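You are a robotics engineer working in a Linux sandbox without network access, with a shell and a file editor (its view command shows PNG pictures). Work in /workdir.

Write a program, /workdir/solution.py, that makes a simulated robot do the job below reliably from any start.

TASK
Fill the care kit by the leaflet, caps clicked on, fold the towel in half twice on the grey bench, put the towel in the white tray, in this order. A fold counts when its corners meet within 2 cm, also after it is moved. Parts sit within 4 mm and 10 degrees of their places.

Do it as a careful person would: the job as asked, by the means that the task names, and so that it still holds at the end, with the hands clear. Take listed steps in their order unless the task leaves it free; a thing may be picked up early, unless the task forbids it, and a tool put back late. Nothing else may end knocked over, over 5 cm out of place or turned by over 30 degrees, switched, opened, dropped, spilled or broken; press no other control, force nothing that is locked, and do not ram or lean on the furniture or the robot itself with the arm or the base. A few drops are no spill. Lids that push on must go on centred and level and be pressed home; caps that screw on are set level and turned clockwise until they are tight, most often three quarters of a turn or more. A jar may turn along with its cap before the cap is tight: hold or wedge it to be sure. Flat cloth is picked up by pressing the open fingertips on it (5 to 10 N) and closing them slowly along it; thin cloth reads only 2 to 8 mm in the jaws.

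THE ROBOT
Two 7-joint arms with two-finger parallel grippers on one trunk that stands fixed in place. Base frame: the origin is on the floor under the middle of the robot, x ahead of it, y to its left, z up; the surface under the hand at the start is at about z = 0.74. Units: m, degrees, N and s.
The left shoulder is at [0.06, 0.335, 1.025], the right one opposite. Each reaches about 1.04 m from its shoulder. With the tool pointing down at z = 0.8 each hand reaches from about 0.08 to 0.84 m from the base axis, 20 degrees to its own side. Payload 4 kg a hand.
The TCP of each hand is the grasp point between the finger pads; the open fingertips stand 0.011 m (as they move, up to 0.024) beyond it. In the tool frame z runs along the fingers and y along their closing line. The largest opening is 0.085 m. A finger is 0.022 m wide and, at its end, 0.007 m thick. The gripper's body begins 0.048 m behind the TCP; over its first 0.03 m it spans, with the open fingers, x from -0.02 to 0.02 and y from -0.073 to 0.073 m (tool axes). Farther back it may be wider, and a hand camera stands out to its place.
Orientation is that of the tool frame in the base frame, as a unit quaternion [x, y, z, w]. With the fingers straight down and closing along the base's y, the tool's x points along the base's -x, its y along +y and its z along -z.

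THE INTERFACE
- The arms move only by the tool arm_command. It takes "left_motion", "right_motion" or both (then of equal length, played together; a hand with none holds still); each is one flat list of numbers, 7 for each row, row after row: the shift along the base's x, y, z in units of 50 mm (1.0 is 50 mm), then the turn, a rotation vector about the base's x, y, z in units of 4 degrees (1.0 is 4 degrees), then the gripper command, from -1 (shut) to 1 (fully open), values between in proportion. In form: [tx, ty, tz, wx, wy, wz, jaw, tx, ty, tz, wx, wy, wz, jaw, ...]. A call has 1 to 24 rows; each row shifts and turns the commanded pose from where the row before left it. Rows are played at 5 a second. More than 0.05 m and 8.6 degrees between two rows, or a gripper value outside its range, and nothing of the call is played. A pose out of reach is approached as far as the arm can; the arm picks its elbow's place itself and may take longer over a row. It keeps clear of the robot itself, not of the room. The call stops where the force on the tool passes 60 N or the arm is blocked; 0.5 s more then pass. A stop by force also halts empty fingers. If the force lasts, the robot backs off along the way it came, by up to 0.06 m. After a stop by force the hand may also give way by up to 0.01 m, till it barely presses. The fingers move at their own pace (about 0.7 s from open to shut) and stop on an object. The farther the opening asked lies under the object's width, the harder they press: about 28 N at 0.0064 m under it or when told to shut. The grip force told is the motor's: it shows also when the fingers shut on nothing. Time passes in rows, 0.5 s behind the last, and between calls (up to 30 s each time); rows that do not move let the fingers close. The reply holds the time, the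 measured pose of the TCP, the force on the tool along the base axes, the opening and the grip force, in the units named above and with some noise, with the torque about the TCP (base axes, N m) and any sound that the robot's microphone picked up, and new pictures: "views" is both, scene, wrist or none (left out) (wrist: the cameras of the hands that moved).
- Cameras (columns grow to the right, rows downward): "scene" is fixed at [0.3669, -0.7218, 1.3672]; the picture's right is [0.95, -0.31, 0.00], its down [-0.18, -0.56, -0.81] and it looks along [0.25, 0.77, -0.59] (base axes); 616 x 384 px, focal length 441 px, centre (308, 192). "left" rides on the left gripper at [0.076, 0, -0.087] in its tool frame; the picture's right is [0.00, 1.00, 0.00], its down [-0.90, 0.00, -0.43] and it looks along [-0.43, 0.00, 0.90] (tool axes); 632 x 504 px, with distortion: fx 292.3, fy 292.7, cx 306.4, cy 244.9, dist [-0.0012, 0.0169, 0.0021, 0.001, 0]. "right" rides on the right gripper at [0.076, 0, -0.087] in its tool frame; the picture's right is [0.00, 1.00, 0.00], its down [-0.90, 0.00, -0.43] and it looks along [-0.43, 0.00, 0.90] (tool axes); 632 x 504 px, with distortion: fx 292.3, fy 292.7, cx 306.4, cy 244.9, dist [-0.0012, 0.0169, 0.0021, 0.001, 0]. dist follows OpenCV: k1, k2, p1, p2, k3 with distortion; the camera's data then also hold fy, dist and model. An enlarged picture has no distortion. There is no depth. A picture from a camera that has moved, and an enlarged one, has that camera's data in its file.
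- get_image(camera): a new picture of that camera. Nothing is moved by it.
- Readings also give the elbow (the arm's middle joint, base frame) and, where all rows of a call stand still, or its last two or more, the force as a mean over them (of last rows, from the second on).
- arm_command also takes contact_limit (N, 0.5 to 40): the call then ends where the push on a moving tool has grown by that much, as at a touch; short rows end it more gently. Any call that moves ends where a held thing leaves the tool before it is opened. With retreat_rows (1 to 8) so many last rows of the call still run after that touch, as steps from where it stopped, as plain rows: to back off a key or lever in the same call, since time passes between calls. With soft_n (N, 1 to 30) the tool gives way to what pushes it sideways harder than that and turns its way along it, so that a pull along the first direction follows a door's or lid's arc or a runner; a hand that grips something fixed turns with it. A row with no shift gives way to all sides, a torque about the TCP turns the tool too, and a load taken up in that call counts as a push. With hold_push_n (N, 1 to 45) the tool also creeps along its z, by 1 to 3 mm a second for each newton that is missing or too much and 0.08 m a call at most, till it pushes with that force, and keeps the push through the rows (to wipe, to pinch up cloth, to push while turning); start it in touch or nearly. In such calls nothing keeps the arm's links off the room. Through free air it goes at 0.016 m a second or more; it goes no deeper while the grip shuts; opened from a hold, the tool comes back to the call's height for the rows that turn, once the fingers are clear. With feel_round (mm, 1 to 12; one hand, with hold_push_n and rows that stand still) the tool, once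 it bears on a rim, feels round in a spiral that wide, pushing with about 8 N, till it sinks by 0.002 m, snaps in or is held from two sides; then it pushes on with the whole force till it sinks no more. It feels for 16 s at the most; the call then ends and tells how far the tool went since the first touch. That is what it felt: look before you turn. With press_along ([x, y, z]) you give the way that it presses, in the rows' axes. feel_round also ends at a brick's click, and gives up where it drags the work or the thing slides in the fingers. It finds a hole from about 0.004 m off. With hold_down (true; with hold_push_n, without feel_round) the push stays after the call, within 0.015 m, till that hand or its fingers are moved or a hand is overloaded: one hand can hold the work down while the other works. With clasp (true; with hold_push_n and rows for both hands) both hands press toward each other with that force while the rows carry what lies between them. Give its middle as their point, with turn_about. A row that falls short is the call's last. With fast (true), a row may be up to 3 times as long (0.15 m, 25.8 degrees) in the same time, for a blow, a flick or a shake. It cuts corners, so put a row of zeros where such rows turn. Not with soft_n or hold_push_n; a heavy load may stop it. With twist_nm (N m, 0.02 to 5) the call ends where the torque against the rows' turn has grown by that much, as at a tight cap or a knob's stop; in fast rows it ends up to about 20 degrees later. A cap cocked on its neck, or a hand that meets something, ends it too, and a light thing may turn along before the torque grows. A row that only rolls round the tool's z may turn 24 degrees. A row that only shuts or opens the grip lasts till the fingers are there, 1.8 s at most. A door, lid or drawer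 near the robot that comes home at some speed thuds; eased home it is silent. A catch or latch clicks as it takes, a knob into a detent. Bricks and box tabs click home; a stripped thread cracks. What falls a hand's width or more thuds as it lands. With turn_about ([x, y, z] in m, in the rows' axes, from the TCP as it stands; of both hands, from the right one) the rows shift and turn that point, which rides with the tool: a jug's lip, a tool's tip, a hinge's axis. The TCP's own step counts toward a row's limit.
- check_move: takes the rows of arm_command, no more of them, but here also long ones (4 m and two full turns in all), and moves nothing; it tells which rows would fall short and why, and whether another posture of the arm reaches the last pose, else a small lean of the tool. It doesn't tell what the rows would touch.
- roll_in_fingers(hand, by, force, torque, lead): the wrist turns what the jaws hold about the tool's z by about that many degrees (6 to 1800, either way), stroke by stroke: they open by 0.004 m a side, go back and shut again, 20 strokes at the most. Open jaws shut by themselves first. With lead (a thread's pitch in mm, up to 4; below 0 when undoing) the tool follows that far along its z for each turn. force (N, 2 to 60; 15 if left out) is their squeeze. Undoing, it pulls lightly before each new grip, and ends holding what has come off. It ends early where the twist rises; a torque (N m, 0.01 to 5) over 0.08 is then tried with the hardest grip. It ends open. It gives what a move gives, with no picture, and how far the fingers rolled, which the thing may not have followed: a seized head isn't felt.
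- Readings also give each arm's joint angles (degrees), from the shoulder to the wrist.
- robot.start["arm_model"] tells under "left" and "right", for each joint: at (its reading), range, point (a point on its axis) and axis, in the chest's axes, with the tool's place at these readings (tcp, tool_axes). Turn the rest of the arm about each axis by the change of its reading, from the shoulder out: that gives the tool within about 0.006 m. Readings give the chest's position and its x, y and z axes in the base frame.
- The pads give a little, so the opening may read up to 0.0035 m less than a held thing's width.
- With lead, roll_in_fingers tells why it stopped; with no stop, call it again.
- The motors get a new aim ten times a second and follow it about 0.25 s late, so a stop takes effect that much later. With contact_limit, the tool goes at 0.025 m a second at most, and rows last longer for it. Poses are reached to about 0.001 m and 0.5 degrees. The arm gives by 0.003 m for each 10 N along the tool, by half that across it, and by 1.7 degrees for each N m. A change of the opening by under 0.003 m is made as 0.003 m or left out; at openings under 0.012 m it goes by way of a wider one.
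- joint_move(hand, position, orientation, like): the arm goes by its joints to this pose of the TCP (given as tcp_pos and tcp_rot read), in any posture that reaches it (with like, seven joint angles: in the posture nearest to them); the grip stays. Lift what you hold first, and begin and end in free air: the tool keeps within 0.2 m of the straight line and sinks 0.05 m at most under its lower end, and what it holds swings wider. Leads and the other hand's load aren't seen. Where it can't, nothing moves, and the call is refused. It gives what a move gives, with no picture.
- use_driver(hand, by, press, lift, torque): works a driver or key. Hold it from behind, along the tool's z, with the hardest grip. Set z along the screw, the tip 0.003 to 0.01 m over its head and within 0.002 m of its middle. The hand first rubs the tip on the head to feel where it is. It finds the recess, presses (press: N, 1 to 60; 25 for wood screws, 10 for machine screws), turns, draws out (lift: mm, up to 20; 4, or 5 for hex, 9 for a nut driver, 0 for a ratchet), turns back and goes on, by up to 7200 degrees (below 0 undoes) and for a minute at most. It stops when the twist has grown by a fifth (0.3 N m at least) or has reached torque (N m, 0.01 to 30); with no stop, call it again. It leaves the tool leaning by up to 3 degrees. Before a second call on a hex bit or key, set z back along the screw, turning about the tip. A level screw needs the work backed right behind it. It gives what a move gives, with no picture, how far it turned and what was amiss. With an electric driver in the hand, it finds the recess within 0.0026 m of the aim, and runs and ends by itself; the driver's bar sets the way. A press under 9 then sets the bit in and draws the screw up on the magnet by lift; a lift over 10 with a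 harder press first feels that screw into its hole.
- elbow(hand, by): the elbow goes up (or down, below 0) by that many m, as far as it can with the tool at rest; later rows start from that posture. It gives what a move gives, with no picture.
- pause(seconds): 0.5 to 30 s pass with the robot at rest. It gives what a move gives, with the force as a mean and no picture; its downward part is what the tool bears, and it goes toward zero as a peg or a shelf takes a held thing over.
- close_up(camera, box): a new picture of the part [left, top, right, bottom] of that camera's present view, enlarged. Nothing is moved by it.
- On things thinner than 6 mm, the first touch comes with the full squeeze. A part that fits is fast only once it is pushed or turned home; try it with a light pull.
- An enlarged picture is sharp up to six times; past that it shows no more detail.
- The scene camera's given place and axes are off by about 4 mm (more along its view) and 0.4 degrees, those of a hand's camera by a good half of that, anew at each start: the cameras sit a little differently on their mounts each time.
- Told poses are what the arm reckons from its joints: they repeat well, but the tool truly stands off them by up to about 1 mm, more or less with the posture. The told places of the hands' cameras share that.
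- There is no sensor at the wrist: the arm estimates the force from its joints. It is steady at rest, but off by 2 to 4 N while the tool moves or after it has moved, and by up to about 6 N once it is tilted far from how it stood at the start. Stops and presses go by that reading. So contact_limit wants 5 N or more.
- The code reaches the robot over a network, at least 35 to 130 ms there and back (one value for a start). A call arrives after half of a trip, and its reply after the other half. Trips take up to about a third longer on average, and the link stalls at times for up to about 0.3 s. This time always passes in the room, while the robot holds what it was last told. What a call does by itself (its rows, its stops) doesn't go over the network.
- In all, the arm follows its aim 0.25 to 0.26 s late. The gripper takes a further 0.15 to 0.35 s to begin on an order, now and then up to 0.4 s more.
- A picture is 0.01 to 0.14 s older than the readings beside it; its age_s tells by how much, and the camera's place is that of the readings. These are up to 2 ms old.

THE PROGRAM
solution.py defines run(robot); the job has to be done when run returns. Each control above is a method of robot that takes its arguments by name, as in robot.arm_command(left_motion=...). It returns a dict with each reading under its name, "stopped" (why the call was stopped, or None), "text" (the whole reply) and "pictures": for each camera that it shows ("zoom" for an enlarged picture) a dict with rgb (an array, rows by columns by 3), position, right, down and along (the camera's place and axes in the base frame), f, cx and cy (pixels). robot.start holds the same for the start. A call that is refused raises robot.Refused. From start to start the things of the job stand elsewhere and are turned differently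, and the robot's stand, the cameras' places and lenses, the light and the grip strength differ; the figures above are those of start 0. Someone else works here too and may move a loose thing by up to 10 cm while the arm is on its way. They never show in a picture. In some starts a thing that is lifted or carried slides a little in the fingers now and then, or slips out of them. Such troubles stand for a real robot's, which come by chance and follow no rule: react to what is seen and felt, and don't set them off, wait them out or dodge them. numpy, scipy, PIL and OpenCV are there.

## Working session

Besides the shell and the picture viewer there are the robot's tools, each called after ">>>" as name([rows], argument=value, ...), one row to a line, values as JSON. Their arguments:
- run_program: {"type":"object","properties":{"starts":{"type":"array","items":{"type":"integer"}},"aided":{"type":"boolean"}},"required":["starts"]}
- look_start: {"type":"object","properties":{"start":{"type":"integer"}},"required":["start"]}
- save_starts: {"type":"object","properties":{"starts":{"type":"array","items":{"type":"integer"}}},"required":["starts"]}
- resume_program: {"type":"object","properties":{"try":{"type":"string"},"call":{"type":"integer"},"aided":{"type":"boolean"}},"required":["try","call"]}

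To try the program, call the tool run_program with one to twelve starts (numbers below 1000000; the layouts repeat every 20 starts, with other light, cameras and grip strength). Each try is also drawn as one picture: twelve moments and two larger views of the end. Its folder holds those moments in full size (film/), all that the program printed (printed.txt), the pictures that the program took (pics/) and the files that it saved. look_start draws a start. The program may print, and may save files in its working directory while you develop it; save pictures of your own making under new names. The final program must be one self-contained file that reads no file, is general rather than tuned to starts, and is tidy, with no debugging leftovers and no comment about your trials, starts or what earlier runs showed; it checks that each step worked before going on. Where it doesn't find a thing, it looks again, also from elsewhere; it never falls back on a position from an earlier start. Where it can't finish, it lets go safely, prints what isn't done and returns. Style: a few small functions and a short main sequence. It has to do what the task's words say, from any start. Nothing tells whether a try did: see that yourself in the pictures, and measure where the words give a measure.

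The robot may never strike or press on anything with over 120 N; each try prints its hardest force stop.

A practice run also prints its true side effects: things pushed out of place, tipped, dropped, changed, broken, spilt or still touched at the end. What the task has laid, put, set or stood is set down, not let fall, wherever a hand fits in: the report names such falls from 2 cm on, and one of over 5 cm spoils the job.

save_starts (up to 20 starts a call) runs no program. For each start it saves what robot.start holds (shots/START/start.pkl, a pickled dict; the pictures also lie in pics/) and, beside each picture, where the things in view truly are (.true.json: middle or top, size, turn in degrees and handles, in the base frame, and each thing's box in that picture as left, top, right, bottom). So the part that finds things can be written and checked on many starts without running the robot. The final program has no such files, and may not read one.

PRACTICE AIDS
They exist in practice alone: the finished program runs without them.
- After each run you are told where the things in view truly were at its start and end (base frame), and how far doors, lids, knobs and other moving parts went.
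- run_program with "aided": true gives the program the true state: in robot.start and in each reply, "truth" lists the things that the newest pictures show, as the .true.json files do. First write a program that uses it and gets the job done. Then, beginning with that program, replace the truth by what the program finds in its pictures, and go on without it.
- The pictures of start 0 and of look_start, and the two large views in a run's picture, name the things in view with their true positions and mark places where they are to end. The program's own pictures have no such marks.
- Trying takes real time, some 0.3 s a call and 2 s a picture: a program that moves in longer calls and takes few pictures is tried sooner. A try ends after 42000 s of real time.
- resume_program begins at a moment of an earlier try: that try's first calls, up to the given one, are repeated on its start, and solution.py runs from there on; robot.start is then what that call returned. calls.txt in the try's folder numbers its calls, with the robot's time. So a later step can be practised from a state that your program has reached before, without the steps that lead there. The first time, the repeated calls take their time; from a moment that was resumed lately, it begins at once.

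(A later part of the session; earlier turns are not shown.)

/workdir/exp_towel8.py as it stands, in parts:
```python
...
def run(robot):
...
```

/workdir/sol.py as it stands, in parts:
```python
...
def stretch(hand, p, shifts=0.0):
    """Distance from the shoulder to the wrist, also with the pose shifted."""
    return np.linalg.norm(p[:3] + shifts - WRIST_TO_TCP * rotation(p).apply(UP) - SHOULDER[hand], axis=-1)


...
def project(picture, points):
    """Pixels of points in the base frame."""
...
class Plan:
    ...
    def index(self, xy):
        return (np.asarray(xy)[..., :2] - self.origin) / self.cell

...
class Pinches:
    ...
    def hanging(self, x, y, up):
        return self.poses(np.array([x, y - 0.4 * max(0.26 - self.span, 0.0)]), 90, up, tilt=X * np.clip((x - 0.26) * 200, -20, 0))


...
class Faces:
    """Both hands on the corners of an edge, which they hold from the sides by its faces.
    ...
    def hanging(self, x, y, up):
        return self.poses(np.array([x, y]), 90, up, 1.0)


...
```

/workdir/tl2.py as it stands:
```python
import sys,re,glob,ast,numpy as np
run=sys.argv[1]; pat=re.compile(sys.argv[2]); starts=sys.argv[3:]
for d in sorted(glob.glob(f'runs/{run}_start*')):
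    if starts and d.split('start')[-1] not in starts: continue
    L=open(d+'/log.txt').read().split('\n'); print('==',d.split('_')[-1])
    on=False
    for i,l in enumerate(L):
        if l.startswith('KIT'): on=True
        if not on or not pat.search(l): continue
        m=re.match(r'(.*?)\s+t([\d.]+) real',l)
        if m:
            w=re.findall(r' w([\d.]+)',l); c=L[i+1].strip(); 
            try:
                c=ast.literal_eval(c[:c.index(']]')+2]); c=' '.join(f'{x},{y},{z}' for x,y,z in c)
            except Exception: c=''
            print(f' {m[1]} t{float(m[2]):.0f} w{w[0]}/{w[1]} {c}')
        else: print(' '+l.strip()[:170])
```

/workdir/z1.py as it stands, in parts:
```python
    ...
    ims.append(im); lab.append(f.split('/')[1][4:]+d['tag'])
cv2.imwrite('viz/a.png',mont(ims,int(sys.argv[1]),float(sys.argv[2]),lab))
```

```bash
cd /workdir && cat > pe.py <<'EOF'
"""pair errors at the stages"""
import sys,glob,pickle,numpy as np,itertools
for d in sorted(glob.glob(f'runs/{sys.argv[1]}_start*')):
    out=[]; k=0
    for f in sorted(glob.glob(d+'/snap_*.pkl')):
        tag=f.split('_')[-1][:-4]
        if tag not in('off','landed','over','passed','laid','offered'): continue
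        c=pickle.load(open(f,'rb'))['corners']*1000
        if tag=='landed': k=1
        if tag=='over': k=2
        if k==1:
            i=np.argsort(c[:,1]); a=lambda p:(lambda q:(c[q[1]]-c[q[0]]).round().astype(int).tolist())(sorted(p,key=lambda j:c[j,2]))
            out.append(f"{tag} L{a(i[2:])} R{a(i[:2])}")
        elif k==2:
            m=max(np.linalg.norm(a-b) for a,b in itertools.combinations(c,2)); m2=max(np.linalg.norm((a-b)[:2]) for a,b in itertools.combinations(c,2))
            out.append(f"{tag} {m:.0f}/{m2:.0f}")
    print(d.split('_')[-1],' | '.join(out).replace(', ',','))
EOF
python3 pe.py 045; python3 tl2.py 045 'flank err|(right|left) off' | cut -c1-120
```

```text
start40 landed L[0,-2,22] R[6,2,20] | off L[-12,-5,3] R[0,-3,1] | over 37/22 | off 19/15 | offered 27/27 | passed 14/10 | laid 14/13 | off 23/18
start41 landed L[4,-3,16] R[3,8,18] | off L[-11,-19,3] R[1,-1,1] | over 40/25 | off 24/16 | offered 26/25 | passed 19/9 | laid 19/16 | off 24/18
start42 landed L[2,0,23] R[4,-2,21] | off L[-10,-7,13] R[-2,9,0] | over 39/26 | off 29/21 | offered 23/21 | passed 276/120 | laid 94/90 | off 102/102
start43 landed L[0,-1,24] R[6,-1,19] | off L[-5,-3,13] R[1,1,2] | over 43/29 | off 24/17 | offered 22/19 | passed 10/2 | laid 9/8 | off 23/18
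start45 
start48 
start50 
start53 landed L[-8,2,28] R[-6,-2,1] | off L[-25,1,7] R[6,0,0] | over 43/34 | off 34/32 | offered 58/49 | passed 60/54
start57 landed L[4,-8,31] R[-8,7,0] | off L[-1,3,7] R[-9,7,0] | over 40/28 | off 27/22 | offered 36/33 | passed 23/19 | laid 24/24 | off 28/27
start58 
start67 landed L[1,-7,29] R[3,14,33] | off L[-10,-7,3] R[-3,1,9] | over 49/30 | off 27/23 | offered 30/29 | passed 20/16
start72 
== start40
 flank err tool [-16.0, -6.0, 21.0] base [-12.0, 10.0, -22.0] from pinch [-38.0, -44.0, -50.0]
 right off [-29.0, 0.0, -23.0] [1.0, 1.0]
 left off [-25.0, -1.0, -15.0] [-3.0, -7.0]
== start41
 flank err tool [-1.0, -13.0, 14.0] base [-13.0, 14.0, -5.0] from pinch [-43.0, -49.0, -44.0]
 right off [-29.0, 1.0, -22.0] [1.0, 0.0]
 left off [-24.0, -2.0, 1.0] [-4.0, -23.0]
== start42
 flank err tool [-15.0, 6.0, 21.0] base [-1.0, 8.0, -25.0] from pinch [-39.0, -62.0, -76.0]
 right off [-28.0, -1.0, -21.0] [-0.0, -1.0]
 left off [-26.0, 1.0, -15.0] [-2.0, -7.0]
== start43
 flank err tool [-16.0, 6.0, 29.0] base [-1.0, 14.0, -31.0] from pinch [-26.0, -40.0, -59.0]
 right off [-29.0, 2.0, -22.0] [1.0, -0.0]
 left off [-26.0, 3.0, -16.0] [-2.0, -6.0]
== start45
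== start48
 flank err tool [20.0, -39.0, 14.0] base [-28.0, 30.0, 20.0] from pinch [-51.0, -25.0, -8.0]
 flank err tool [11.0, -25.0, 5.0] base [-14.0, 20.0, 14.0] from pinch [-60.0, -33.0, -25.0]
== start50
 flank err tool [-17.0, -4.0, 22.0] base [-10.0, 11.0, -24.0] from pinch [-45.0, -50.0, -63.0]
 right off [-18.0, 25.0, -4.0] [3.0, -18.0]
 left off [-22.0, -11.0, 15.0] [-4.0, -37.0]
== start53
 flank err tool [-18.0, 8.0, 32.0] base [-2.0, 15.0, -35.0] from pinch [-24.0, -40.0, -63.0]
 right off [-18.0, 24.0, -2.0] [2.0, -20.0]
 left off [-22.0, -3.0, -24.0] [-6.0, 2.0]
== start57
 flank err tool [-17.0, 13.0, 34.0] base [4.0, 16.0, -36.0] from pinch [-25.0, -47.0, -76.0]
 right off [-32.0, 3.0, -9.0] [4.0, -13.0]
 left off [-28.0, -2.0, -20.0] [0.0, -2.0]
== start58
 flank err tool [-18.0, 15.0, 41.0] base [6.0, 21.0, -42.0] from pinch [-31.0, -50.0, -93.0]
 flank err tool [-4.0, 10.0, 21.0] base [5.0, 13.0, -19.0] from pinch [-10.0, -45.0, -47.0]
 right off [-25.0, 1.0, -22.0] [-3.0, 0.0]
== start67
 flank err tool [3.0, -4.0, 8.0] base [0.0, 10.0, -1.0] from pinch [-54.0, -48.0, -52.0]
 right off [-31.0, 3.0, -21.0] [3.0, -1.0]
 left off [-22.0, -1.0, -24.0] [-6.0, 2.0]
== start72
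 flank err tool [-7.0, -16.0, 16.0] base [-17.0, 13.0, -9.0] from pinch [-55.0, -57.0, -60.0]
 right off [-31.0, 21.0, -10.0] [9.0, -12.0]
 left off [-17.0, -0.0, -24.0] [-11.0, 2.0]
```

```bash
cd /workdir && cat > z2.py <<'EOF'
"""z2.py ncols width  RUN_start:tag:cam[:w] ...  (tag may be regex; cam scene/left/right; w = wide picture)"""
import sys,glob,pickle,re,numpy as np,cv2
from sol import project
cols,W=int(sys.argv[1]),int(sys.argv[2]); tiles=[]
for a in sys.argv[3:]:
    run,tag,cams,*w=a.split(':')
    r,ss=run.split('_')
    for s in ss.split(','):
      for f in sorted(glob.glob(f'runs/{r}_start{s}/snap_*.pkl')):
        name=f.split('snap_')[-1][:-4]
        if not re.fullmatch(r'(\d+_)?('+tag+')(_\\w+)?',name): continue
        d=pickle.load(open(f,'rb'))
        for cam in cams.split(','):
            p=d['wide' if w else 'zoom'].get(cam)
            if p is None: continue
            im=p['rgb'][:,:,::-1].copy(); k=W/im.shape[1]; im=cv2.resize(im,(W,int(W*0.8)),interpolation=cv2.INTER_AREA); ky=im.shape[0]/p['rgb'].shape[0]
            for j,(u,v) in enumerate(project(p,d['corners'])):
                if abs(u)<5000 and abs(v)<5000: cv2.circle(im,(int(u*k),int(v*ky)),2,[(0,0,255),(0,255,0),(255,0,0),(255,0,255)][j],-1)
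            cv2.putText(im,f'{s} {name} {cam[0]}',(3,12),0,0.42,(0,0,0),3); cv2.putText(im,f'{s} {name} {cam[0]}',(3,12),0,0.42,(255,255,255),1)
            tiles.append(im)
while len(tiles)%cols: tiles.append(tiles[0]*0)
cv2.imwrite('viz/a.png',np.vstack([np.hstack(tiles[i:i+cols]) for i in range(0,len(tiles),cols)]))
print(len(tiles))
EOF
python3 z2.py 5 320 '045_40:.*:scene'
```

```text
25
```

View /workdir/viz/a.png

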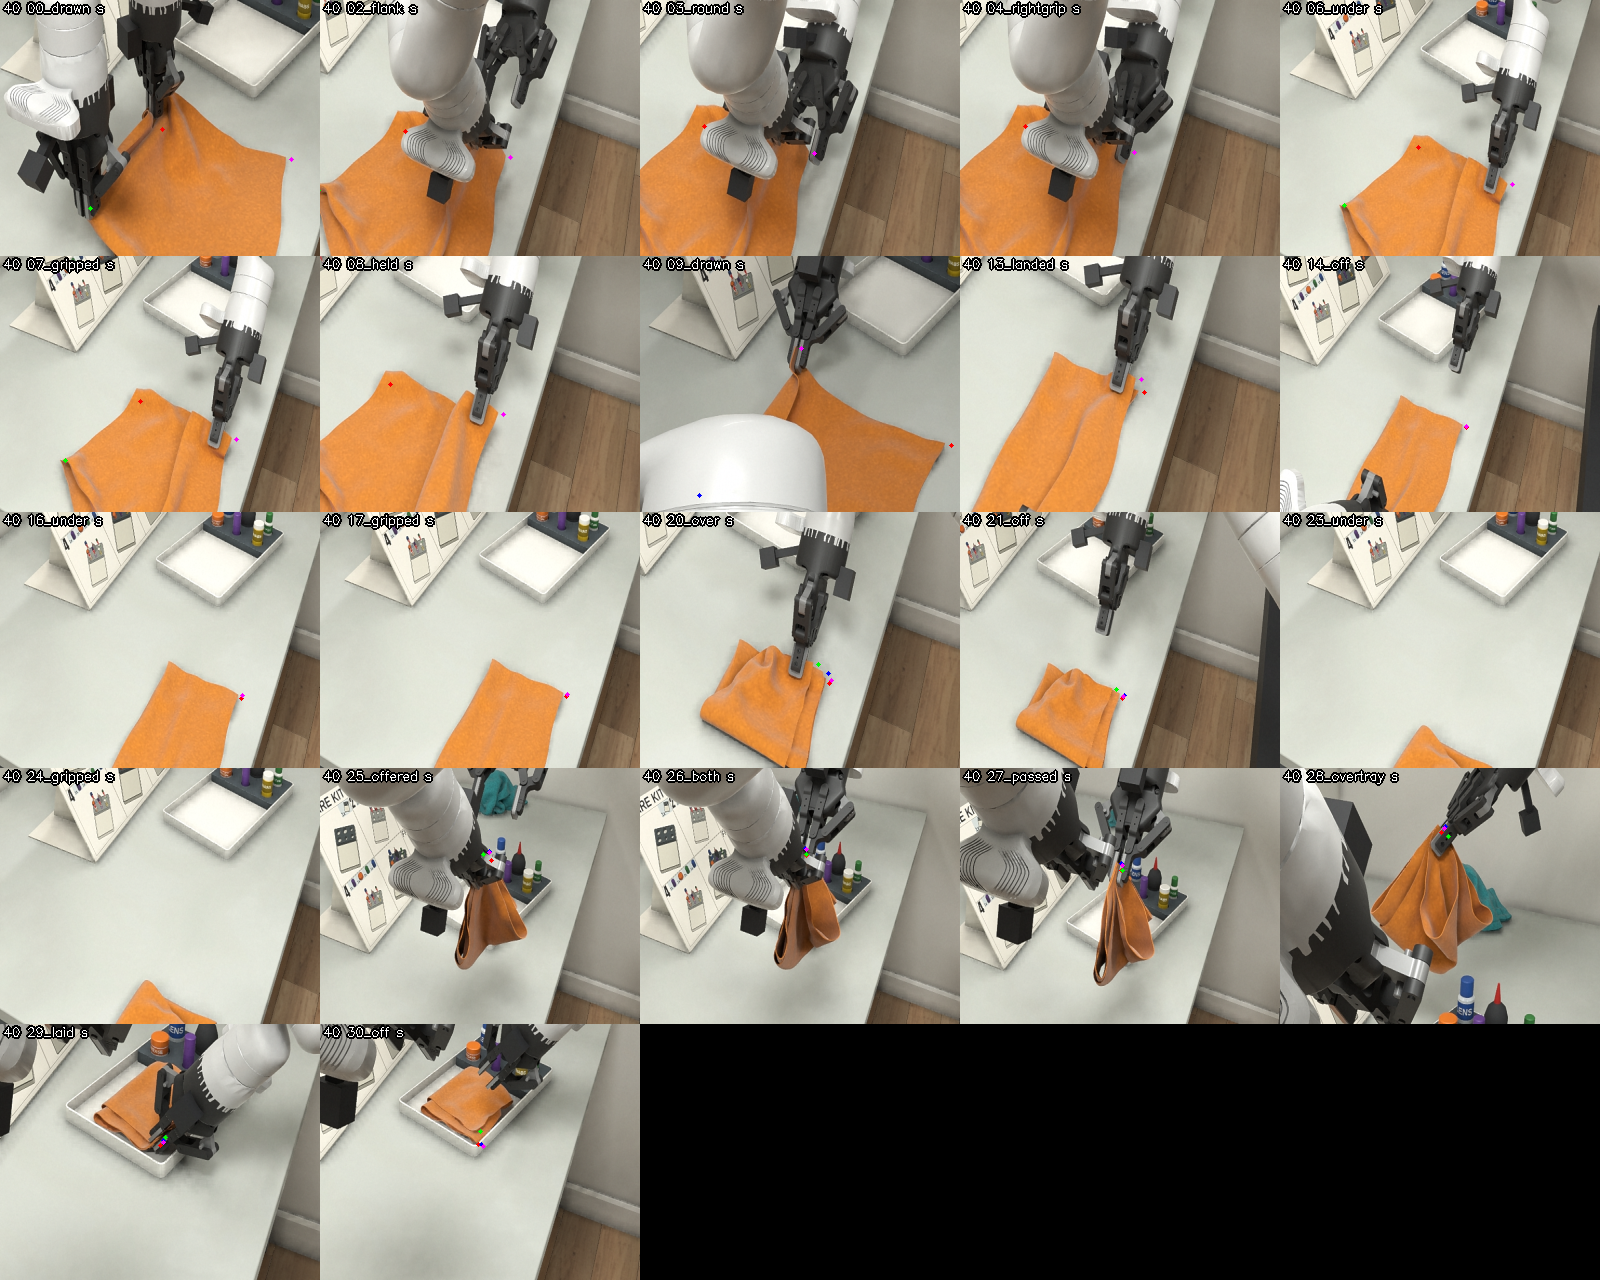

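```bash
cd /workdir && python3 z2.py 6 270 '045_40,41,43,57,67:off:left,right,scene' && python3 tl2.py 045 '^(landed|off|slid|under|gripped|over|offered|passed|laid|FOLD)' 41 43 57 67 | grep -A30 -E '==|landed' | awk '/==/{p=0;print} /landed/{p=1} p' | cut -c1-100
```

```text
36
== start41
 landed t388 w2.4/1.9 361,27,8 341,316,1 345,313,17 364,35,26
 off t392 w17.6/17.6 360,25,6 344,314,1 333,295,4 361,24,7
 FOLD1 t396 w85.1/85.1 360,25,6 344,314,1 333,295,4 361,24,7
 slid t408 w85.1/85.1 353,87,6 346,373,-14 332,363,5 354,86,7
 under t415 w54.4/85.1 353,87,6 354,379,-2 333,362,3 354,86,7
 gripped t419 w2.9/85.1 353,87,6 353,379,4 331,366,6 354,86,7
 over t428 w2.9/85.1 352,87,2 357,107,36 352,82,8 354,86,3
 off t432 w17.9/85.1 352,87,2 355,98,23 351,82,7 353,86,3
 FOLD2 t437 w85.1/85.1 352,87,2 355,98,23 351,82,7 353,86,3
 slid t447 w85.1/85.1 359,379,2 368,373,20 357,383,10 358,377,3
 under t455 w54.4/85.1 359,375,13 365,362,32 356,378,22 358,373,14
 gripped t459 w4.5/85.1 360,375,17 371,363,33 359,377,30 358,373,17
 offered t468 w4.5/60.0 384,128,324 409,125,319 400,128,333 388,123,325
 passed t476 w30.4/4.5 399,119,314 401,124,321 401,128,331 399,119,325
 overtray t483 w30.4/4.0 608,-504,304 613,-503,311 615,-500,321 608,-504,314
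 laid t490 w30.4/4.5 476,-376,25 476,-369,30 472,-361,36 471,-372,32
 off t494 w30.4/17.9 463,-375,14 479,-370,31 468,-358,29 461,-366,16
== start43
 landed t388 w1.5/2.0 416,-22,8 427,259,1 427,258,25 422,-23,27
 off t393 w17.5/17.5 408,-1,3 426,293,1 421,290,14 409,0,5
 FOLD1 t397 w85.3/85.3 408,-1,3 426,293,1 421,290,14 409,0,5
 slid t408 w85.3/85.3 418,36,3 430,325,-10 421,328,7 420,36,5
 under t415 w54.5/85.3 418,36,3 438,325,3 421,323,19 420,36,5
 gripped t419 w2.5/85.3 418,36,3 437,325,9 421,323,24 420,36,5
 over t429 w2.5/85.3 419,37,3 436,60,35 425,43,19 421,37,4
 off t434 w17.5/85.3 419,37,1 435,44,18 421,35,4 421,37,3
 FOLD2 t438 w85.3/85.3 419,37,1 435,44,18 421,35,4 421,37,3
 slid t449 w85.3/85.3 422,328,-5 430,314,18 420,327,1 422,327,0
 under t457 w54.5/85.3 424,326,14 429,303,25 422,324,16 424,324,15
 gripped t462 w4.0/85.3 425,327,11 429,311,27 422,324,14 424,324,13
 offered t473 w4.0/60.0 458,70,330 477,71,318 461,69,330 460,71,330
 passed t481 w30.0/4.0 467,70,330 469,70,320 469,69,330 468,70,330
 overtray t486 w30.0/4.0 601,-423,318 605,-420,310 602,-423,319 601,-422,319
 laid t493 w30.0/4.0 434,-521,31 439,-515,27 435,-520,33 433,-519,31
 off t498 w30.0/18.5 430,-533,6 441,-519,21 433,-528,9 431,-529,7
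== start57
 landed t360 w1.7/1.7 431,61,1 458,352,1 462,344,32 423,68,1
 off t364 w17.5/18.0 431,61,1 457,354,1 456,357,8 422,68,1
 FOLD1 t368 w84.7/85.2 431,61,1 457,354,1 456,357,8 422,68,1
 slid t379 w84.7/85.2 464,131,1 462,420,-11 457,430,2 455,136,1
 under t386 w56.9/85.2 464,131,1 468,423,1 456,425,16 455,136,1
 gripped t390 w2.4/85.2 464,131,1 469,422,7 454,422,26 455,136,1
 over t400 w2.4/85.2 465,130,1 468,158,30 471,131,8 457,135,1
 off t404 w17.5/85.2 465,130,1 468,150,18 464,128,2 457,135,1
 FOLD2 t408 w85.2/85.2 465,130,1 468,150,18 464,128,2 457,135,1
 slid t419 w85.2/85.2 467,429,-5 486,426,16 465,431,-3 473,435,-8
 under t426 w54.5/85.2 468,427,10 484,414,31 468,430,12 476,434,12
 gripped t430 w4.1/85.2 470,428,9 490,418,35 467,430,20 475,434,17
 offered t440 w4.1/59.3 451,174,331 482,186,316 465,174,337 460,182,334
 passed t448 w30.0/4.3 469,166,316 473,185,321 474,173,336 468,181,334
 overtray t455 w30.0/4.3 677,-402,305 686,-384,310 685,-396,325 680,-387,323
 laid t461 w30.0/4.8 496,-355,27 495,-333,23 483,-339,37 483,-335,29
 off t466 w30.0/17.5 483,-358,18 498,-335,25 474,-344,19 476,-339,14
== start67
 landed t385 w1.5/1.5 460,-51,34 467,223,30 466,230,1 457,-65,1
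 off t389 w17.5/18.2 454,-64,10 455,224,4 465,231,1 457,-65,1
 FOLD1 t392 w85.1/85.1 454,-64,10 455,224,4 465,231,1 457,-65,1
 slid t403 w85.1/85.1 455,-13,10 455,275,-5 465,279,-11 458,-13,1
 under t410 w54.0/85.1 455,-13,10 458,275,11 470,280,8 458,-13,1
 gripped t414 w2.3/85.1 455,-13,10 457,277,19 471,282,13 458,-13,1
 over t423 w2.3/85.1 454,-11,10 460,-4,26 479,5,42 458,-11,1
 off t427 w18.2/85.1 454,-11,9 463,-15,12 476,-16,21 458,-12,1
 FOLD2 t431 w85.1/85.1 454,-11,9 463,-15,12 476,-16,21 458,-12,1
 slid t442 w85.1/85.1 460,282,5 455,272,9 454,259,16 459,276,-4
 under t450 w54.3/85.1 459,275,18 456,264,19 455,251,23 462,273,6
 gripped t454 w4.2/85.1 460,274,24 457,262,28 456,253,25 465,272,7
 offered t463 w4.2/61.2 520,22,333 529,16,326 534,10,319 507,21,326
 passed t471 w30.0/4.2 519,23,332 520,14,327 521,7,320 518,20,327
```

View /workdir/viz/a.png

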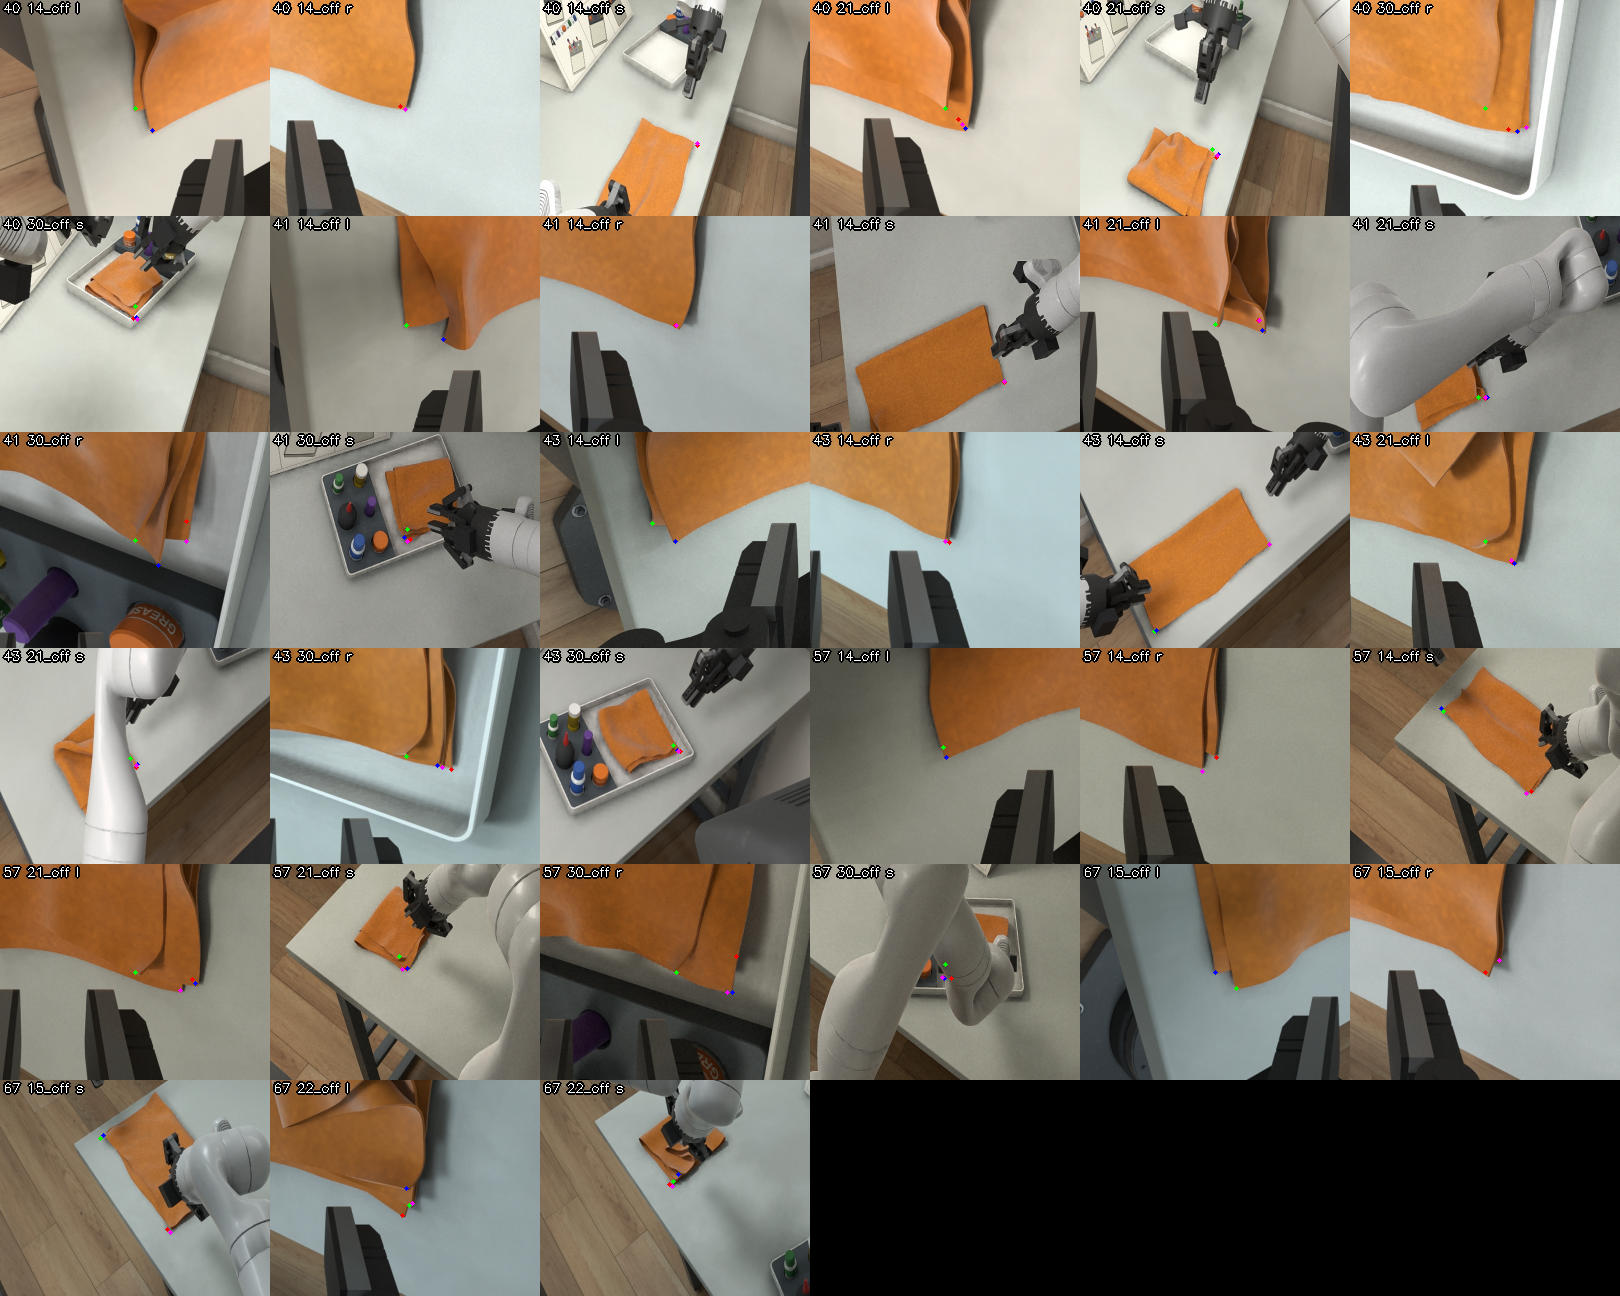

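```bash
cd /workdir && cat > js.py <<'EOF'
"""calls whose text tells of falling short"""
import sys,glob,json
for d in sorted(glob.glob(f'runs/{sys.argv[1]}_start*')):
    prev={}
    for l in open(d+'/joints.jsonl'):
        j=json.loads(l); t=' '.join(j['text'])
        if 'short' in t or 'reach' in t or (j['stop'] and 'as was asked' not in j['stop']):
            print(d.split('start')[-1],'t',j['t'],t[:230])
            for h in('left','right'):
                if h in j: print('     ',h[0],[round(x,3) for x in j[h]['p']],[round(x) for x in j[h]['j']],'from',[round(x) for x in prev.get(h,[])])
        for h in('left','right'):
            if h in j: prev[h]=j[h]['j']
EOF
python3 js.py 045 | cut -c1-300 | head -70
```

```text
42 t 165.1 t: 165.1 left_tcp_pos: [0.3739, 0.0403, 1.0418]
      r [0.539, -0.397, 0.791] [-31, 48, -38, 97, 38, 48, 18] from [-32, 47, -39, 96, 37, 50, 18]
43 t 154.5 t: 154.5 left_tcp_pos: [0.3761, -0.0014, 0.9865]
      r [0.549, -0.352, 0.816] [-1, 40, 2, 95, -2, 45, -47] from [-1, 39, 2, 96, -2, 45, -47]
45 t 136.6 t: 136.6 left_tcp_pos: [0.5434, 0.0109, 1.0773]
      r [0.389, -0.427, 0.816] [-30, 30, -22, 122, 24, 34, 33] from [-31, 40, -21, 105, 25, 41, 37]
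50 t 142.3 t: 142.3 left_tcp_pos: [0.374, -0.0392, 1.046]
      r [0.339, -0.413, 0.816] [-11, 23, 8, 133, -7, 24, 82] from [-10, 22, 8, 133, -7, 26, 82]
```

```bash
cd /workdir && cat > js.py <<'EOF'
"""joints at the calls that dev logged as fallen short"""
import sys,glob,json,re,ast,numpy as np
for d in sorted(glob.glob(f'runs/{sys.argv[1]}_start*')):
    J=[json.loads(l) for l in open(d+'/joints.jsonl')]; t=0; n=0
    for l in open(d+'/log.txt'):
        m=re.search(r' t([\d.]+) real',l)
        if m: t=max(t,float(m[1]))
        if not l.startswith('!!') or '{' not in l: continue
        want=ast.literal_eval(l[l.index('{'):]); n+=1
        if n>3: break
        c=[k for k,j in enumerate(J) if j['t']>t and all((h in j)==(h in want) for h in('left','right'))][:6]
        if not c: continue
        k=min(c,key=lambda k:sum(np.linalg.norm(np.subtract(J[k][h]['p'],w[:3])) for h,w in want.items())); j=J[k]; t=j['t']
        print(d.split('start')[-1],l[3:l.index('{')],'t',t,'rows',j['rows'])
        for h,w in want.items():
            prev=[q[h]['j'] for q in J[:k] if h in q][-1:] or [[]]
            print('    ',h[0],'want',[round(x,2) for x in w[:6]],'off',(np.subtract(j[h]['p'],w[:3])*1000).round().astype(int).tolist(),'j',[round(x) for x in j[h]['j']],'from',[round(x) for x in prev[0]],'F',round(np.linalg.norm(j[h]['f'])))
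EOF
python3 js.py 045 | sed 's/, /,/g'; grep -h ways runs/045_start{53,67}/log.txt; cat kin.py | head -60
```

```text
41 fell short  t 468.5 rows 21
     r want [0.4,0.06,1.11,90.0,0.0,45.0] off [-1,7,-4] j [-24,43,-94,97,-153,-45,23] from [-61,70,-117,81,-108,-118,175] F 2
42 stopped in row 3 (right hand): it sank and bears again,or is held from two sides; the commanded pose is now the measured one  t 17.7 rows 13
     r want [0.54,-0.4,0.81,221.22,-0.11,-0.04] off [4,-28,91] j [-31,37,-33,89,23,60,-7] from [-16,33,-8,90,5,57,-87] F 1
43 stopped in row 3 (right hand): it sank and bears again,or is held from two sides; the commanded pose is now the measured one  t 18.6 rows 13
     r want [0.55,-0.35,0.82,128.92,0.21,-0.1] off [10,31,74] j [1,34,0,89,0,57,-11] from [-15,36,-25,88,17,59,70] F 2
43 fell short  t 396.7 rows 12
     l want [0.4,0.14,1.09,180.0,9.0,-0.0] off [0,1,-1] j [4,6,-33,94,9,74,-39] from [-42,44,-27,107,-28,54,43] F 1
     r want [0.48,-0.55,1.02,205.0,0.0,0.0] off [-1,8,-3] j [-61,70,-116,81,-108,-118,175] from [-35,85,-92,117,-102,-45,99] F 3
45 fell short  t 13.2 rows 5
     r want [0.3,-0.39,0.82,120.77,-1.24,2.68] off [20,-13,75] j [-28,9,-13,130,3,41,95] from [-20,31,-11,95,7,55,88] F 1
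45 stopped in row 8 (right hand): the held thing left the tool; the commanded pose is now the measured one  t 16.4 rows 13
     r want [0.31,-0.33,0.81,221.68,-2.24,-2.0] off [13,-81,82] j [-16,8,1,130,0,42,3] from [-28,9,-13,130,3,41,95] F 2
48 fell short  t 383.3 rows 10
     l want [0.36,0.08,0.84,256.26,0.0,0.0] off [0,-3,4] j [52,28,16,114,-10,40,-108] from [61,25,20,107,-10,50,-126] F 1
     r want [0.28,-0.04,0.91,231.26,13.07,53.42] off [35,-33,18] j [-46,44,-86,145,-68,-9,93] from [-34,51,-96,88,-129,-95,146] F 1
48 fell short  t 393.2 rows 7
     l want [0.33,0.1,0.84,256.26,-8.31,-34.0] off [0,0,0] j [-17,36,-37,129,-36,26,-58] from [-17,36,-37,129,-36,26,-57] F 1
     r want [0.29,0.0,0.84,231.26,13.07,53.42] off [24,-79,91] j [-45,44,-85,145,-63,-9,88] from [-46,44,-86,145,-68,-9,93] F 1
48 fell short  t 401.1 rows 14
     r want [0.28,0.06,0.82,231.26,13.07,53.42] off [27,-116,89] j [-36,49,-83,145,-53,-17,74] from [-41,46,-83,145,-52,-13,78] F 3
50 stopped in row 3 (right hand): it sank and bears again,or is held from two sides; the commanded pose is now the measured one  t 15.7 rows 13
     r want [0.34,-0.41,0.82,237.74,0.06,-0.1] off [-7,31,74] j [-5,9,7,129,-2,42,-12] from [-17,9,-7,129,2,42,78] F 1
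50 fell short  t 329.9 rows 17
     l want [0.28,0.25,1.07,260.0,-8.0,-55.0] off [-3,-7,-2] j [-43,9,-11,121,-38,93,-35] from [-55,50,-30,128,-28,36,57] F 7
     r want [0.28,-0.07,1.07,100.0,-8.0,55.0] off [0,3,2] j [-54,60,-114,126,-154,-38,34] from [-8,52,-39,134,-133,20,118] F 11
50 fell short  t 446.0 rows 2
     l want [0.52,0.21,0.82,270.0,0.0,0.0] off [-41,4,3] j [19,34,6,106,-6,40,-99] from [19,34,6,107,-6,40,-99] F 1
     r want [0.52,-0.04,0.82,270.0,0.0,0.0] off [-64,2,8] j [4,95,-115,93,-86,-116,175] from [4,95,-116,93,-86,-116,175] F 3
58 fell short  t 397.8 rows 4
     l want [0.54,0.58,0.85,180.0,3.57,-70.2] off [-1,-18,-56] j [-54,97,-58,19,3,118,30] from [-47,89,-4,29,-44,117,46] F 2
     r want [0.54,0.24,0.89,180.0,0.0,45.0] off [0,-2,-51] j [8,87,-87,70,-107,-45,108] from [12,90,-86,65,-106,-44,110] F 3
67 fell short  t 392.2 rows 12
     l want [0.45,0.09,1.09,180.0,9.0,-0.0] off [0,2,0] j [26,14,-12,83,9,76,-39] from [-29,44,-17,104,-39,55,46] F 2
     r want [0.48,-0.59,1.02,205.0,0.0,0.0] off [-1,38,-12] j [-62,73,-118,80,-108,-118,175] from [-38,93,-101,110,-104,-58,108] F 4
72 fell short  t 13.6 rows 5
     r want [0.53,-0.43,0.81,272.76,-0.29,8.67] off [-14,72,88] j [9,30,19,98,-12,55,108] from [17,7,19,132,-3,42,98] F 2
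72 fell short  t 16.7 rows 13
     r want [0.53,-0.44,0.88,272.76,-0.05,8.76] off [-15,73,20] j [25,34,46,98,-28,59,28] from [9,30,19,98,-12,55,108] F 1
72 fell short  t 276.5 rows 15
     l want [0.43,0.08,1.09,270.0,0.0,9.0] off [4,13,-10] j [175,-44,92,74,48,108,-162] from [147,-32,137,102,26,57,-110] F 1
     r want [0.48,-0.25,1.02,205.0,0.0,0.0] off [0,0,0] j [24,18,19,91,-6,72,20] from [61,55,38,51,-31,82,-122] F 1
ways [np.float64(0.44), np.float64(0.24), np.float64(0.4)]
ways [np.float64(0.46), np.float64(0.35), np.float64(0.46)]
import numpy as np, pickle
from scipy.spatial.transform import Rotation as Rot
class Arm:
    def __init__(s,start,h):
        m=start['arm_model'][h]; C=np.array(start['chest axes']).T; c=np.array(start['chest position'])
        s.at=np.radians(m['at']); s.lim=np.radians(m['range'])
        s.pt=np.array(m['point'])@C.T+c; s.ax=np.array(m['axis'])@C.T; s.ax/=np.linalg.norm(s.ax,axis=1)[:,None]
        s.tcp=C@np.array(m['tcp'])+c; s.R=Rot.from_matrix(C@np.array(m['tool_axes']).T).as_matrix()
    def fk(s,q):
        R=np.eye(3); t=np.zeros(3); P=[];A=[]
        Rs=Rot.from_rotvec(s.ax*(q-s.at)[:,None]).as_matrix()
        for i in range(7):
            P.append(R@s.pt[i]+t); A.append(R@s.ax[i])
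            t=t+R@(s.pt[i]-Rs[i]@s.pt[i]); R=R@Rs[i]
        return R@s.tcp+t,R@s.R,np.array(P),np.array(A)
    def ik(s,p,rot,q0,it=60):
        q=np.array(q0,float)
        for _ in range(it):
            x,R,P,A=s.fk(q)
            e=np.r_[p-x,0.3*Rot.from_matrix(rot.as_matrix()@R.T).as_rotvec()]
            if np.linalg.norm(e)<1e-4: break
            J=np.r_[np.cross(A,x-P).T,0.3*A.T]
            dq=J.T@np.linalg.solve(J@J.T+1e-3*np.eye(6),e)
            q=np.clip(q+dq*min(1,0.3/np.abs(dq).max()),s.lim[:,0],s.lim[:,1])
        return q,np.linalg.norm(e)
```

```bash
cd /workdir && cat > j2.py <<'EOF'
import sys,json,numpy as np
from scipy.spatial.transform import Rotation as R
h=sys.argv[2]; t0,t1=map(float,sys.argv[3:5]); last=None
for l in open(f'runs/{sys.argv[1]}/joints.jsonl'):
    j=json.loads(l)
    if h in j and t0<=j['t']<=t1:
        q=np.array(j[h]['j'])
        if last is not None and np.abs(q-last).max()<12: continue
        last=q; a=R.from_quat(j[h]['q']).apply([0,0,1])
        print(round(j['t']),np.round(j[h]['p'],2).tolist(),'ax',a.round(1).tolist(),q.round().astype(int).tolist(),'elb',np.round(j[h]['e'],2).tolist(),'F',round(np.linalg.norm(j[h]['f'])))
EOF
python3 j2.py 045_start53 right 300 500 | sed 's/, /,/g'; python3 -c "
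import pickle; s=pickle.load(open('shots/0/start.pkl','rb')); print(s['arm_model']['right']['range'])"; echo; python3 j2.py 045_start72 right 375 400 | sed 's/, /,/g';  python3 j2.py 045_start72 left 375 400 | sed 's/, /,/g'
```

```text
301 [0.62,0.02,0.77] ax [-0.0,0.0,-1.0] [36,63,10,52,-10,66,-116] elb [0.37,-0.11,1.21] F 3
308 [0.48,-0.25,1.02] ax [0.0,-0.0,-1.0] [-1,18,-16,90,6,72,9] elb [0.19,-0.34,1.42] F 1
323 [0.4,-0.07,0.9] ax [-0.0,0.8,-0.6] [-35,49,-54,122,-43,27,101] elb [0.31,-0.51,1.31] F 1
332 [0.4,-0.02,0.83] ax [-0.0,0.8,-0.6] [-28,65,-56,122,-44,8,108] elb [0.39,-0.51,1.21] F 1
343 [0.37,0.05,0.78] ax [-0.0,0.7,-0.7] [-16,78,-70,121,-71,-23,65] elb [0.45,-0.45,1.12] F 1
371 [0.38,-0.02,1.07] ax [-0.1,0.8,-0.6] [-38,67,-108,110,-142,-46,30] elb [0.35,-0.58,1.2] F 3
379 [0.48,-0.02,0.83] ax [-0.1,0.8,-0.6] [-33,90,-84,103,-127,-39,50] elb [0.41,-0.57,1.03] F 2
382 [0.62,-0.02,0.81] ax [-0.1,0.8,-0.6] [-23,96,-90,70,-133,-58,68] elb [0.44,-0.51,0.99] F 2
385 [0.53,-0.04,0.85] ax [-0.1,0.8,-0.6] [-32,91,-90,93,-127,-50,66] elb [0.41,-0.56,1.02] F 2
388 [0.48,-0.06,0.83] ax [-0.0,0.8,-0.7] [-36,92,-90,108,-110,-46,87] elb [0.39,-0.59,1.02] F 3
390 [0.43,-0.06,0.79] ax [0.1,0.7,-0.7] [-37,88,-81,125,-81,-36,78] elb [0.39,-0.59,1.05] F 2
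393 [0.41,-0.07,0.77] ax [0.1,0.7,-0.7] [-38,92,-80,131,-66,-41,67] elb [0.39,-0.6,1.01] F 1
398 [0.41,-0.1,0.86] ax [0.1,0.7,-0.7] [-44,78,-89,132,-88,-37,75] elb [0.35,-0.62,1.12] F 1
401 [0.48,-0.55,1.02] ax [0.0,0.0,-1.0] [-61,70,-117,81,-108,-117,176] elb [0.24,-0.68,1.17] F 1
476 [0.42,0.01,1.11] ax [0.0,0.7,-0.7] [-33,45,-97,98,-155,-49,28] elb [0.3,-0.5,1.32] F 1
489 [0.57,0.13,0.8] ax [0.0,0.7,-0.7] [-4,77,-67,80,-135,-31,38] elb [0.47,-0.37,1.13] F 1
[[-175.0, 175.0], [-126.0, 126.0], [-175.0, 175.0], [2.0, 145.0], [-175.0, 175.0], [-117.0, 117.0], [-175.0, 175.0]]

379 [0.35,0.04,0.8] ax [0.0,0.7,-0.7] [2,51,-37,129,-136,18,113] elb [0.39,-0.32,1.29] F 1
383 [0.28,-0.02,1.06] ax [-0.1,0.8,-0.6] [-46,54,-109,126,-153,-30,31] elb [0.29,-0.58,1.27] F 6
392 [0.17,-0.02,0.99] ax [-0.3,0.8,-0.5] [-36,62,-99,141,-148,-16,24] elb [0.35,-0.56,1.23] F 4
397 [0.5,-0.0,0.78] ax [-0.3,0.8,-0.5] [-24,100,-87,80,-138,-59,63] elb [0.43,-0.51,0.96] F 4
376 [0.34,0.33,0.76] ax [0.0,-1.0,-0.3] [-91,107,-72,106,37,67,5] elb [0.05,0.73,0.9] F 2
379 [0.33,0.33,0.8] ax [-0.0,-0.7,-0.7] [-84,81,-77,125,46,51,-18] elb [0.09,0.74,1.09] F 1
383 [0.28,0.27,1.08] ax [-0.1,-0.8,-0.6] [-95,42,-93,116,-13,75,-78] elb [0.03,0.61,1.34] F 2
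392 [0.17,0.27,1.03] ax [-0.1,-0.8,-0.6] [-41,5,13,135,-22,93,-15] elb [0.09,0.36,1.44] F 2
397 [0.5,0.28,0.82] ax [-0.1,-0.8,-0.6] [-20,56,6,91,-49,80,-25] elb [0.39,0.45,1.26] F 2
```

```bash
cd /workdir && ls runs/045_start72 | head -30; tail -8 runs/045_start72/calls.txt | cut -c1-250; tail -4 runs/045_start72/joints.jsonl | cut -c1-700; grep -n -E 'span|flank|off|held|lifted' runs/045_start72/log.txt | tail -8 | cut -c1-200
```

```text
calls.txt
film
film.png
joints.jsonl
log.txt
pics
printed.txt
snap_00_drawn.pkl
snap_01_find.pkl
snap_02_flank.pkl
snap_03_round.pkl
snap_04_rightgrip.pkl
snap_05_find.pkl
snap_06_under.pkl
snap_07_gripped.pkl
snap_08_held.pkl
solution.py
189 379.3 s close_up
190 383.3 s arm_command
191 384.5 s arm_command
192 385.9 s arm_command
193 392.3 s arm_command
194 397.1 s arm_command
195 398.9 s arm_command
196 400.2 s arm_command
{"t": 392.3, "stop": null, "opt": {}, "rows": 24, "left": {"p": [0.1658, 0.2714, 1.028], "q": [0.678, 0.568, -0.354, 0.304], "j": [-40.9, 5.4, 13.1, 134.8, -22.5, 92.8, -15.2], "e": [0.087, 0.3612, 1.444], "f": [0.8, -1.5, 0.7], "w": 0.0024}, "right": {"p": [0.1718, -0.0165, 0.9913], "q": [0.664, -0.556, -0.447, -0.224], "j": [-36.2, 61.6, -98.6, 140.8, -147.9, -16.4, 23.9], "e": [0.349, -0.5571, 1.231], "f": [-2.3, 3.0, 1.6], "w": 0.0016}, "text": ["t: 392.3", "left_tcp_pos: [0.1658, 0.2714, 1.028]"]}
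{"t": 397.1, "stop": null, "opt": {}, "rows": 21, "left": {"p": [0.4959, 0.2843, 0.8215], "q": [0.678, 0.568, -0.354, 0.303], "j": [-20.0, 56.0, 5.7, 91.1, -48.7, 79.6, -24.7], "e": [0.386, 0.4548, 1.2589], "f": [-0.5, -1.2, 1.5], "w": 0.0024}, "right": {"p": [0.5009, -0.004, 0.7832], "q": [0.663, -0.557, -0.446, -0.225], "j": [-24.4, 99.9, -86.8, 80.5, -138.3, -58.8, 62.9], "e": [0.434, -0.512, 0.9588], "f": [-2.5, 3.1, 1.5], "w": 0.002}, "text": ["t: 397.1", "left_tcp_pos: [0.4959, 0.2843, 0.8215]"]}
{"t": 398.9, "stop": null, "opt": {}, "rows": 2, "left": {"p": [0.4957, 0.2856, 0.8217], "q": [0.678, 0.568, -0.353, 0.305], "j": [-20.2, 56.0, 5.7, 91.2, -48.7, 79.5, -24.5], "e": [0.3861, 0.4561, 1.26], "f": [0.0, 0.5, 1.4], "w": 0.0504}, "right": {"p": [0.5014, -0.0045, 0.7845], "q": [0.666, -0.555, -0.446, -0.223], "j": [-24.2, 99.8, -86.9, 80.2, -138.3, -59.3, 63.1], "e": [0.434, -0.5109, 0.96], "f": [-3.4, 1.7, 0.5], "w": 0.0504}, "text": ["t: 398.9", "left_tcp_pos: [0.4957, 0.2856, 0.8217]"]}
{"t": 400.2, "stop": null, "opt": {}, "rows": 4, "left": {"p": [0.5007, 0.3187, 0.8947], "q": [0.678, 0.569, -0.352, 0.304], "j": [-22.6, 49.7, 7.0, 86.8, -45.5, 88.6, -30.3], "e": [0.3551, 0.4581, 1.2971], "f": [0.2, 0.0, 1.1], "w": 0.0504}, "right": {"p": [0.515, -0.0368, 0.8543], "q": [0.666, -0.556, -0.445, -0.223], "j": [-26.9, 93.8, -90.9, 79.4, -142.4, -65.4, 61.1], "e": [0.4291, -0.5311, 1.0041], "f": [-2.8, 2.0, -0.2], "w": 0.0504}, "text": ["t: 400.2", "left_tcp_pos: [0.5007, 0.3187, 0.8947]"]}
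44:span 0.184
55:flank      t345.9 real1712 stop=None |l [0.386, 0.09, 0.86] F[0.0, 1.5, 1.1] w2.0 |r [0.359, -0.023, 0.84] F[-3.1, 1.0, 1.2] w54.8
57:   flank err tool [-7.0, -16.0, 16.0] base [-17.0, 13.0, -9.0] from pinch [-55.0, -57.0, -60.0]
65:    right off [-31.0, 21.0, -10.0] [9.0, -12.0]
72:    left off [-17.0, -0.0, -24.0] [-11.0, 2.0]
73:held       t379.0 real2078 stop=None |l [0.326, 0.33, 0.796] F[0.6, 1.2, 0.4] w2.4 |r [0.347, 0.044, 0.798] F[-0.3, 0.6, 0.0] w1.6
75:lifted     t383.3 real2151 stop=None |l [0.279, 0.27, 1.078] F[-0.9, -2.1, 0.5] w2.4 |r [0.282, -0.018, 1.063] F[-3.9, 4.2, 0.0] w1.6
77:span 0.239
```

```bash
cd /workdir && cat > t12.py <<'EOF'
from sol import *
h=Faces({'left':np.array([-.011,.002]),'right':np.array([.009,-.012])}); h.span=0.239
top=h.length+0.047; f=0.199
for x,up in((f+0.06,top),(f-.035,top-.02),(f-.035,top-.11),(f+.12,.09),(.538,.055)):
    p=h.hanging(x,0.139,up); print({k:(v.round(3).tolist(),round(stretch(k,v),3)) for k,v in p.items()})
EOF
python3 t12.py; grep -A3 '!! fell' runs/045_start72/log.txt | tail -5 | cut -c1-300; tail -5 runs/045_start72/printed.txt
```

```text
{'left': ([0.261, 0.27, 1.079, 260.0, -8.0, -55.0, 0.0], np.float64(0.38)), 'right': ([0.263, -0.017, 1.062, 100.0, -8.0, 55.0, 0.0], np.float64(0.327))}
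{'left': ([0.166, 0.27, 1.059, 260.0, -8.0, -55.0, 0.0], np.float64(0.315)), 'right': ([0.17, -0.017, 1.042, 100.0, -15.0, 55.0, 0.0], np.float64(0.266))}
{'left': ([0.167, 0.27, 0.969, 260.0, -11.0, -55.0, 0.0], np.float64(0.271)), 'right': ([0.174, -0.016, 0.949, 100.0, -31.0, 55.0, 0.0], np.float64(0.269))}
{'left': ([0.321, 0.27, 0.853, 260.0, -8.0, -55.0, 0.0], np.float64(0.352)), 'right': ([0.323, -0.017, 0.836, 100.0, -8.0, 55.0, 0.0], np.float64(0.307))}
{'left': ([0.54, 0.27, 0.818, 260.0, -8.0, -55.0, 0.0], np.float64(0.551)), 'right': ([0.542, -0.017, 0.801, 100.0, -8.0, 55.0, 0.0], np.float64(0.525))}
--
!! fell short {'left': [0.54, 0.271, 0.818, 260.0, -8.0, -55.0, 0.0], 'right': [0.542, -0.017, 0.801, 100.0, -8.0, 55.0, 0.0]}
SPOILT fell short
END        t400.2 real2333 stop=None |l [0.501, 0.319, 0.895] F[0.2, 0.0, 1.1] w50.4 |r [0.515, -0.037, 0.854] F[-2.8, 2.0, -0.2] w50.4
      [[386, 273, 13], [475, 295, 19], [451, 20, 24], [423, 48, 1]] 0.52 0.8
```

```bash
cd /workdir && python3 z2.py 6 270 '045_40,41,42,43,48,50,53,57,58,67,72:flank:right,left'
```

```text
30
```

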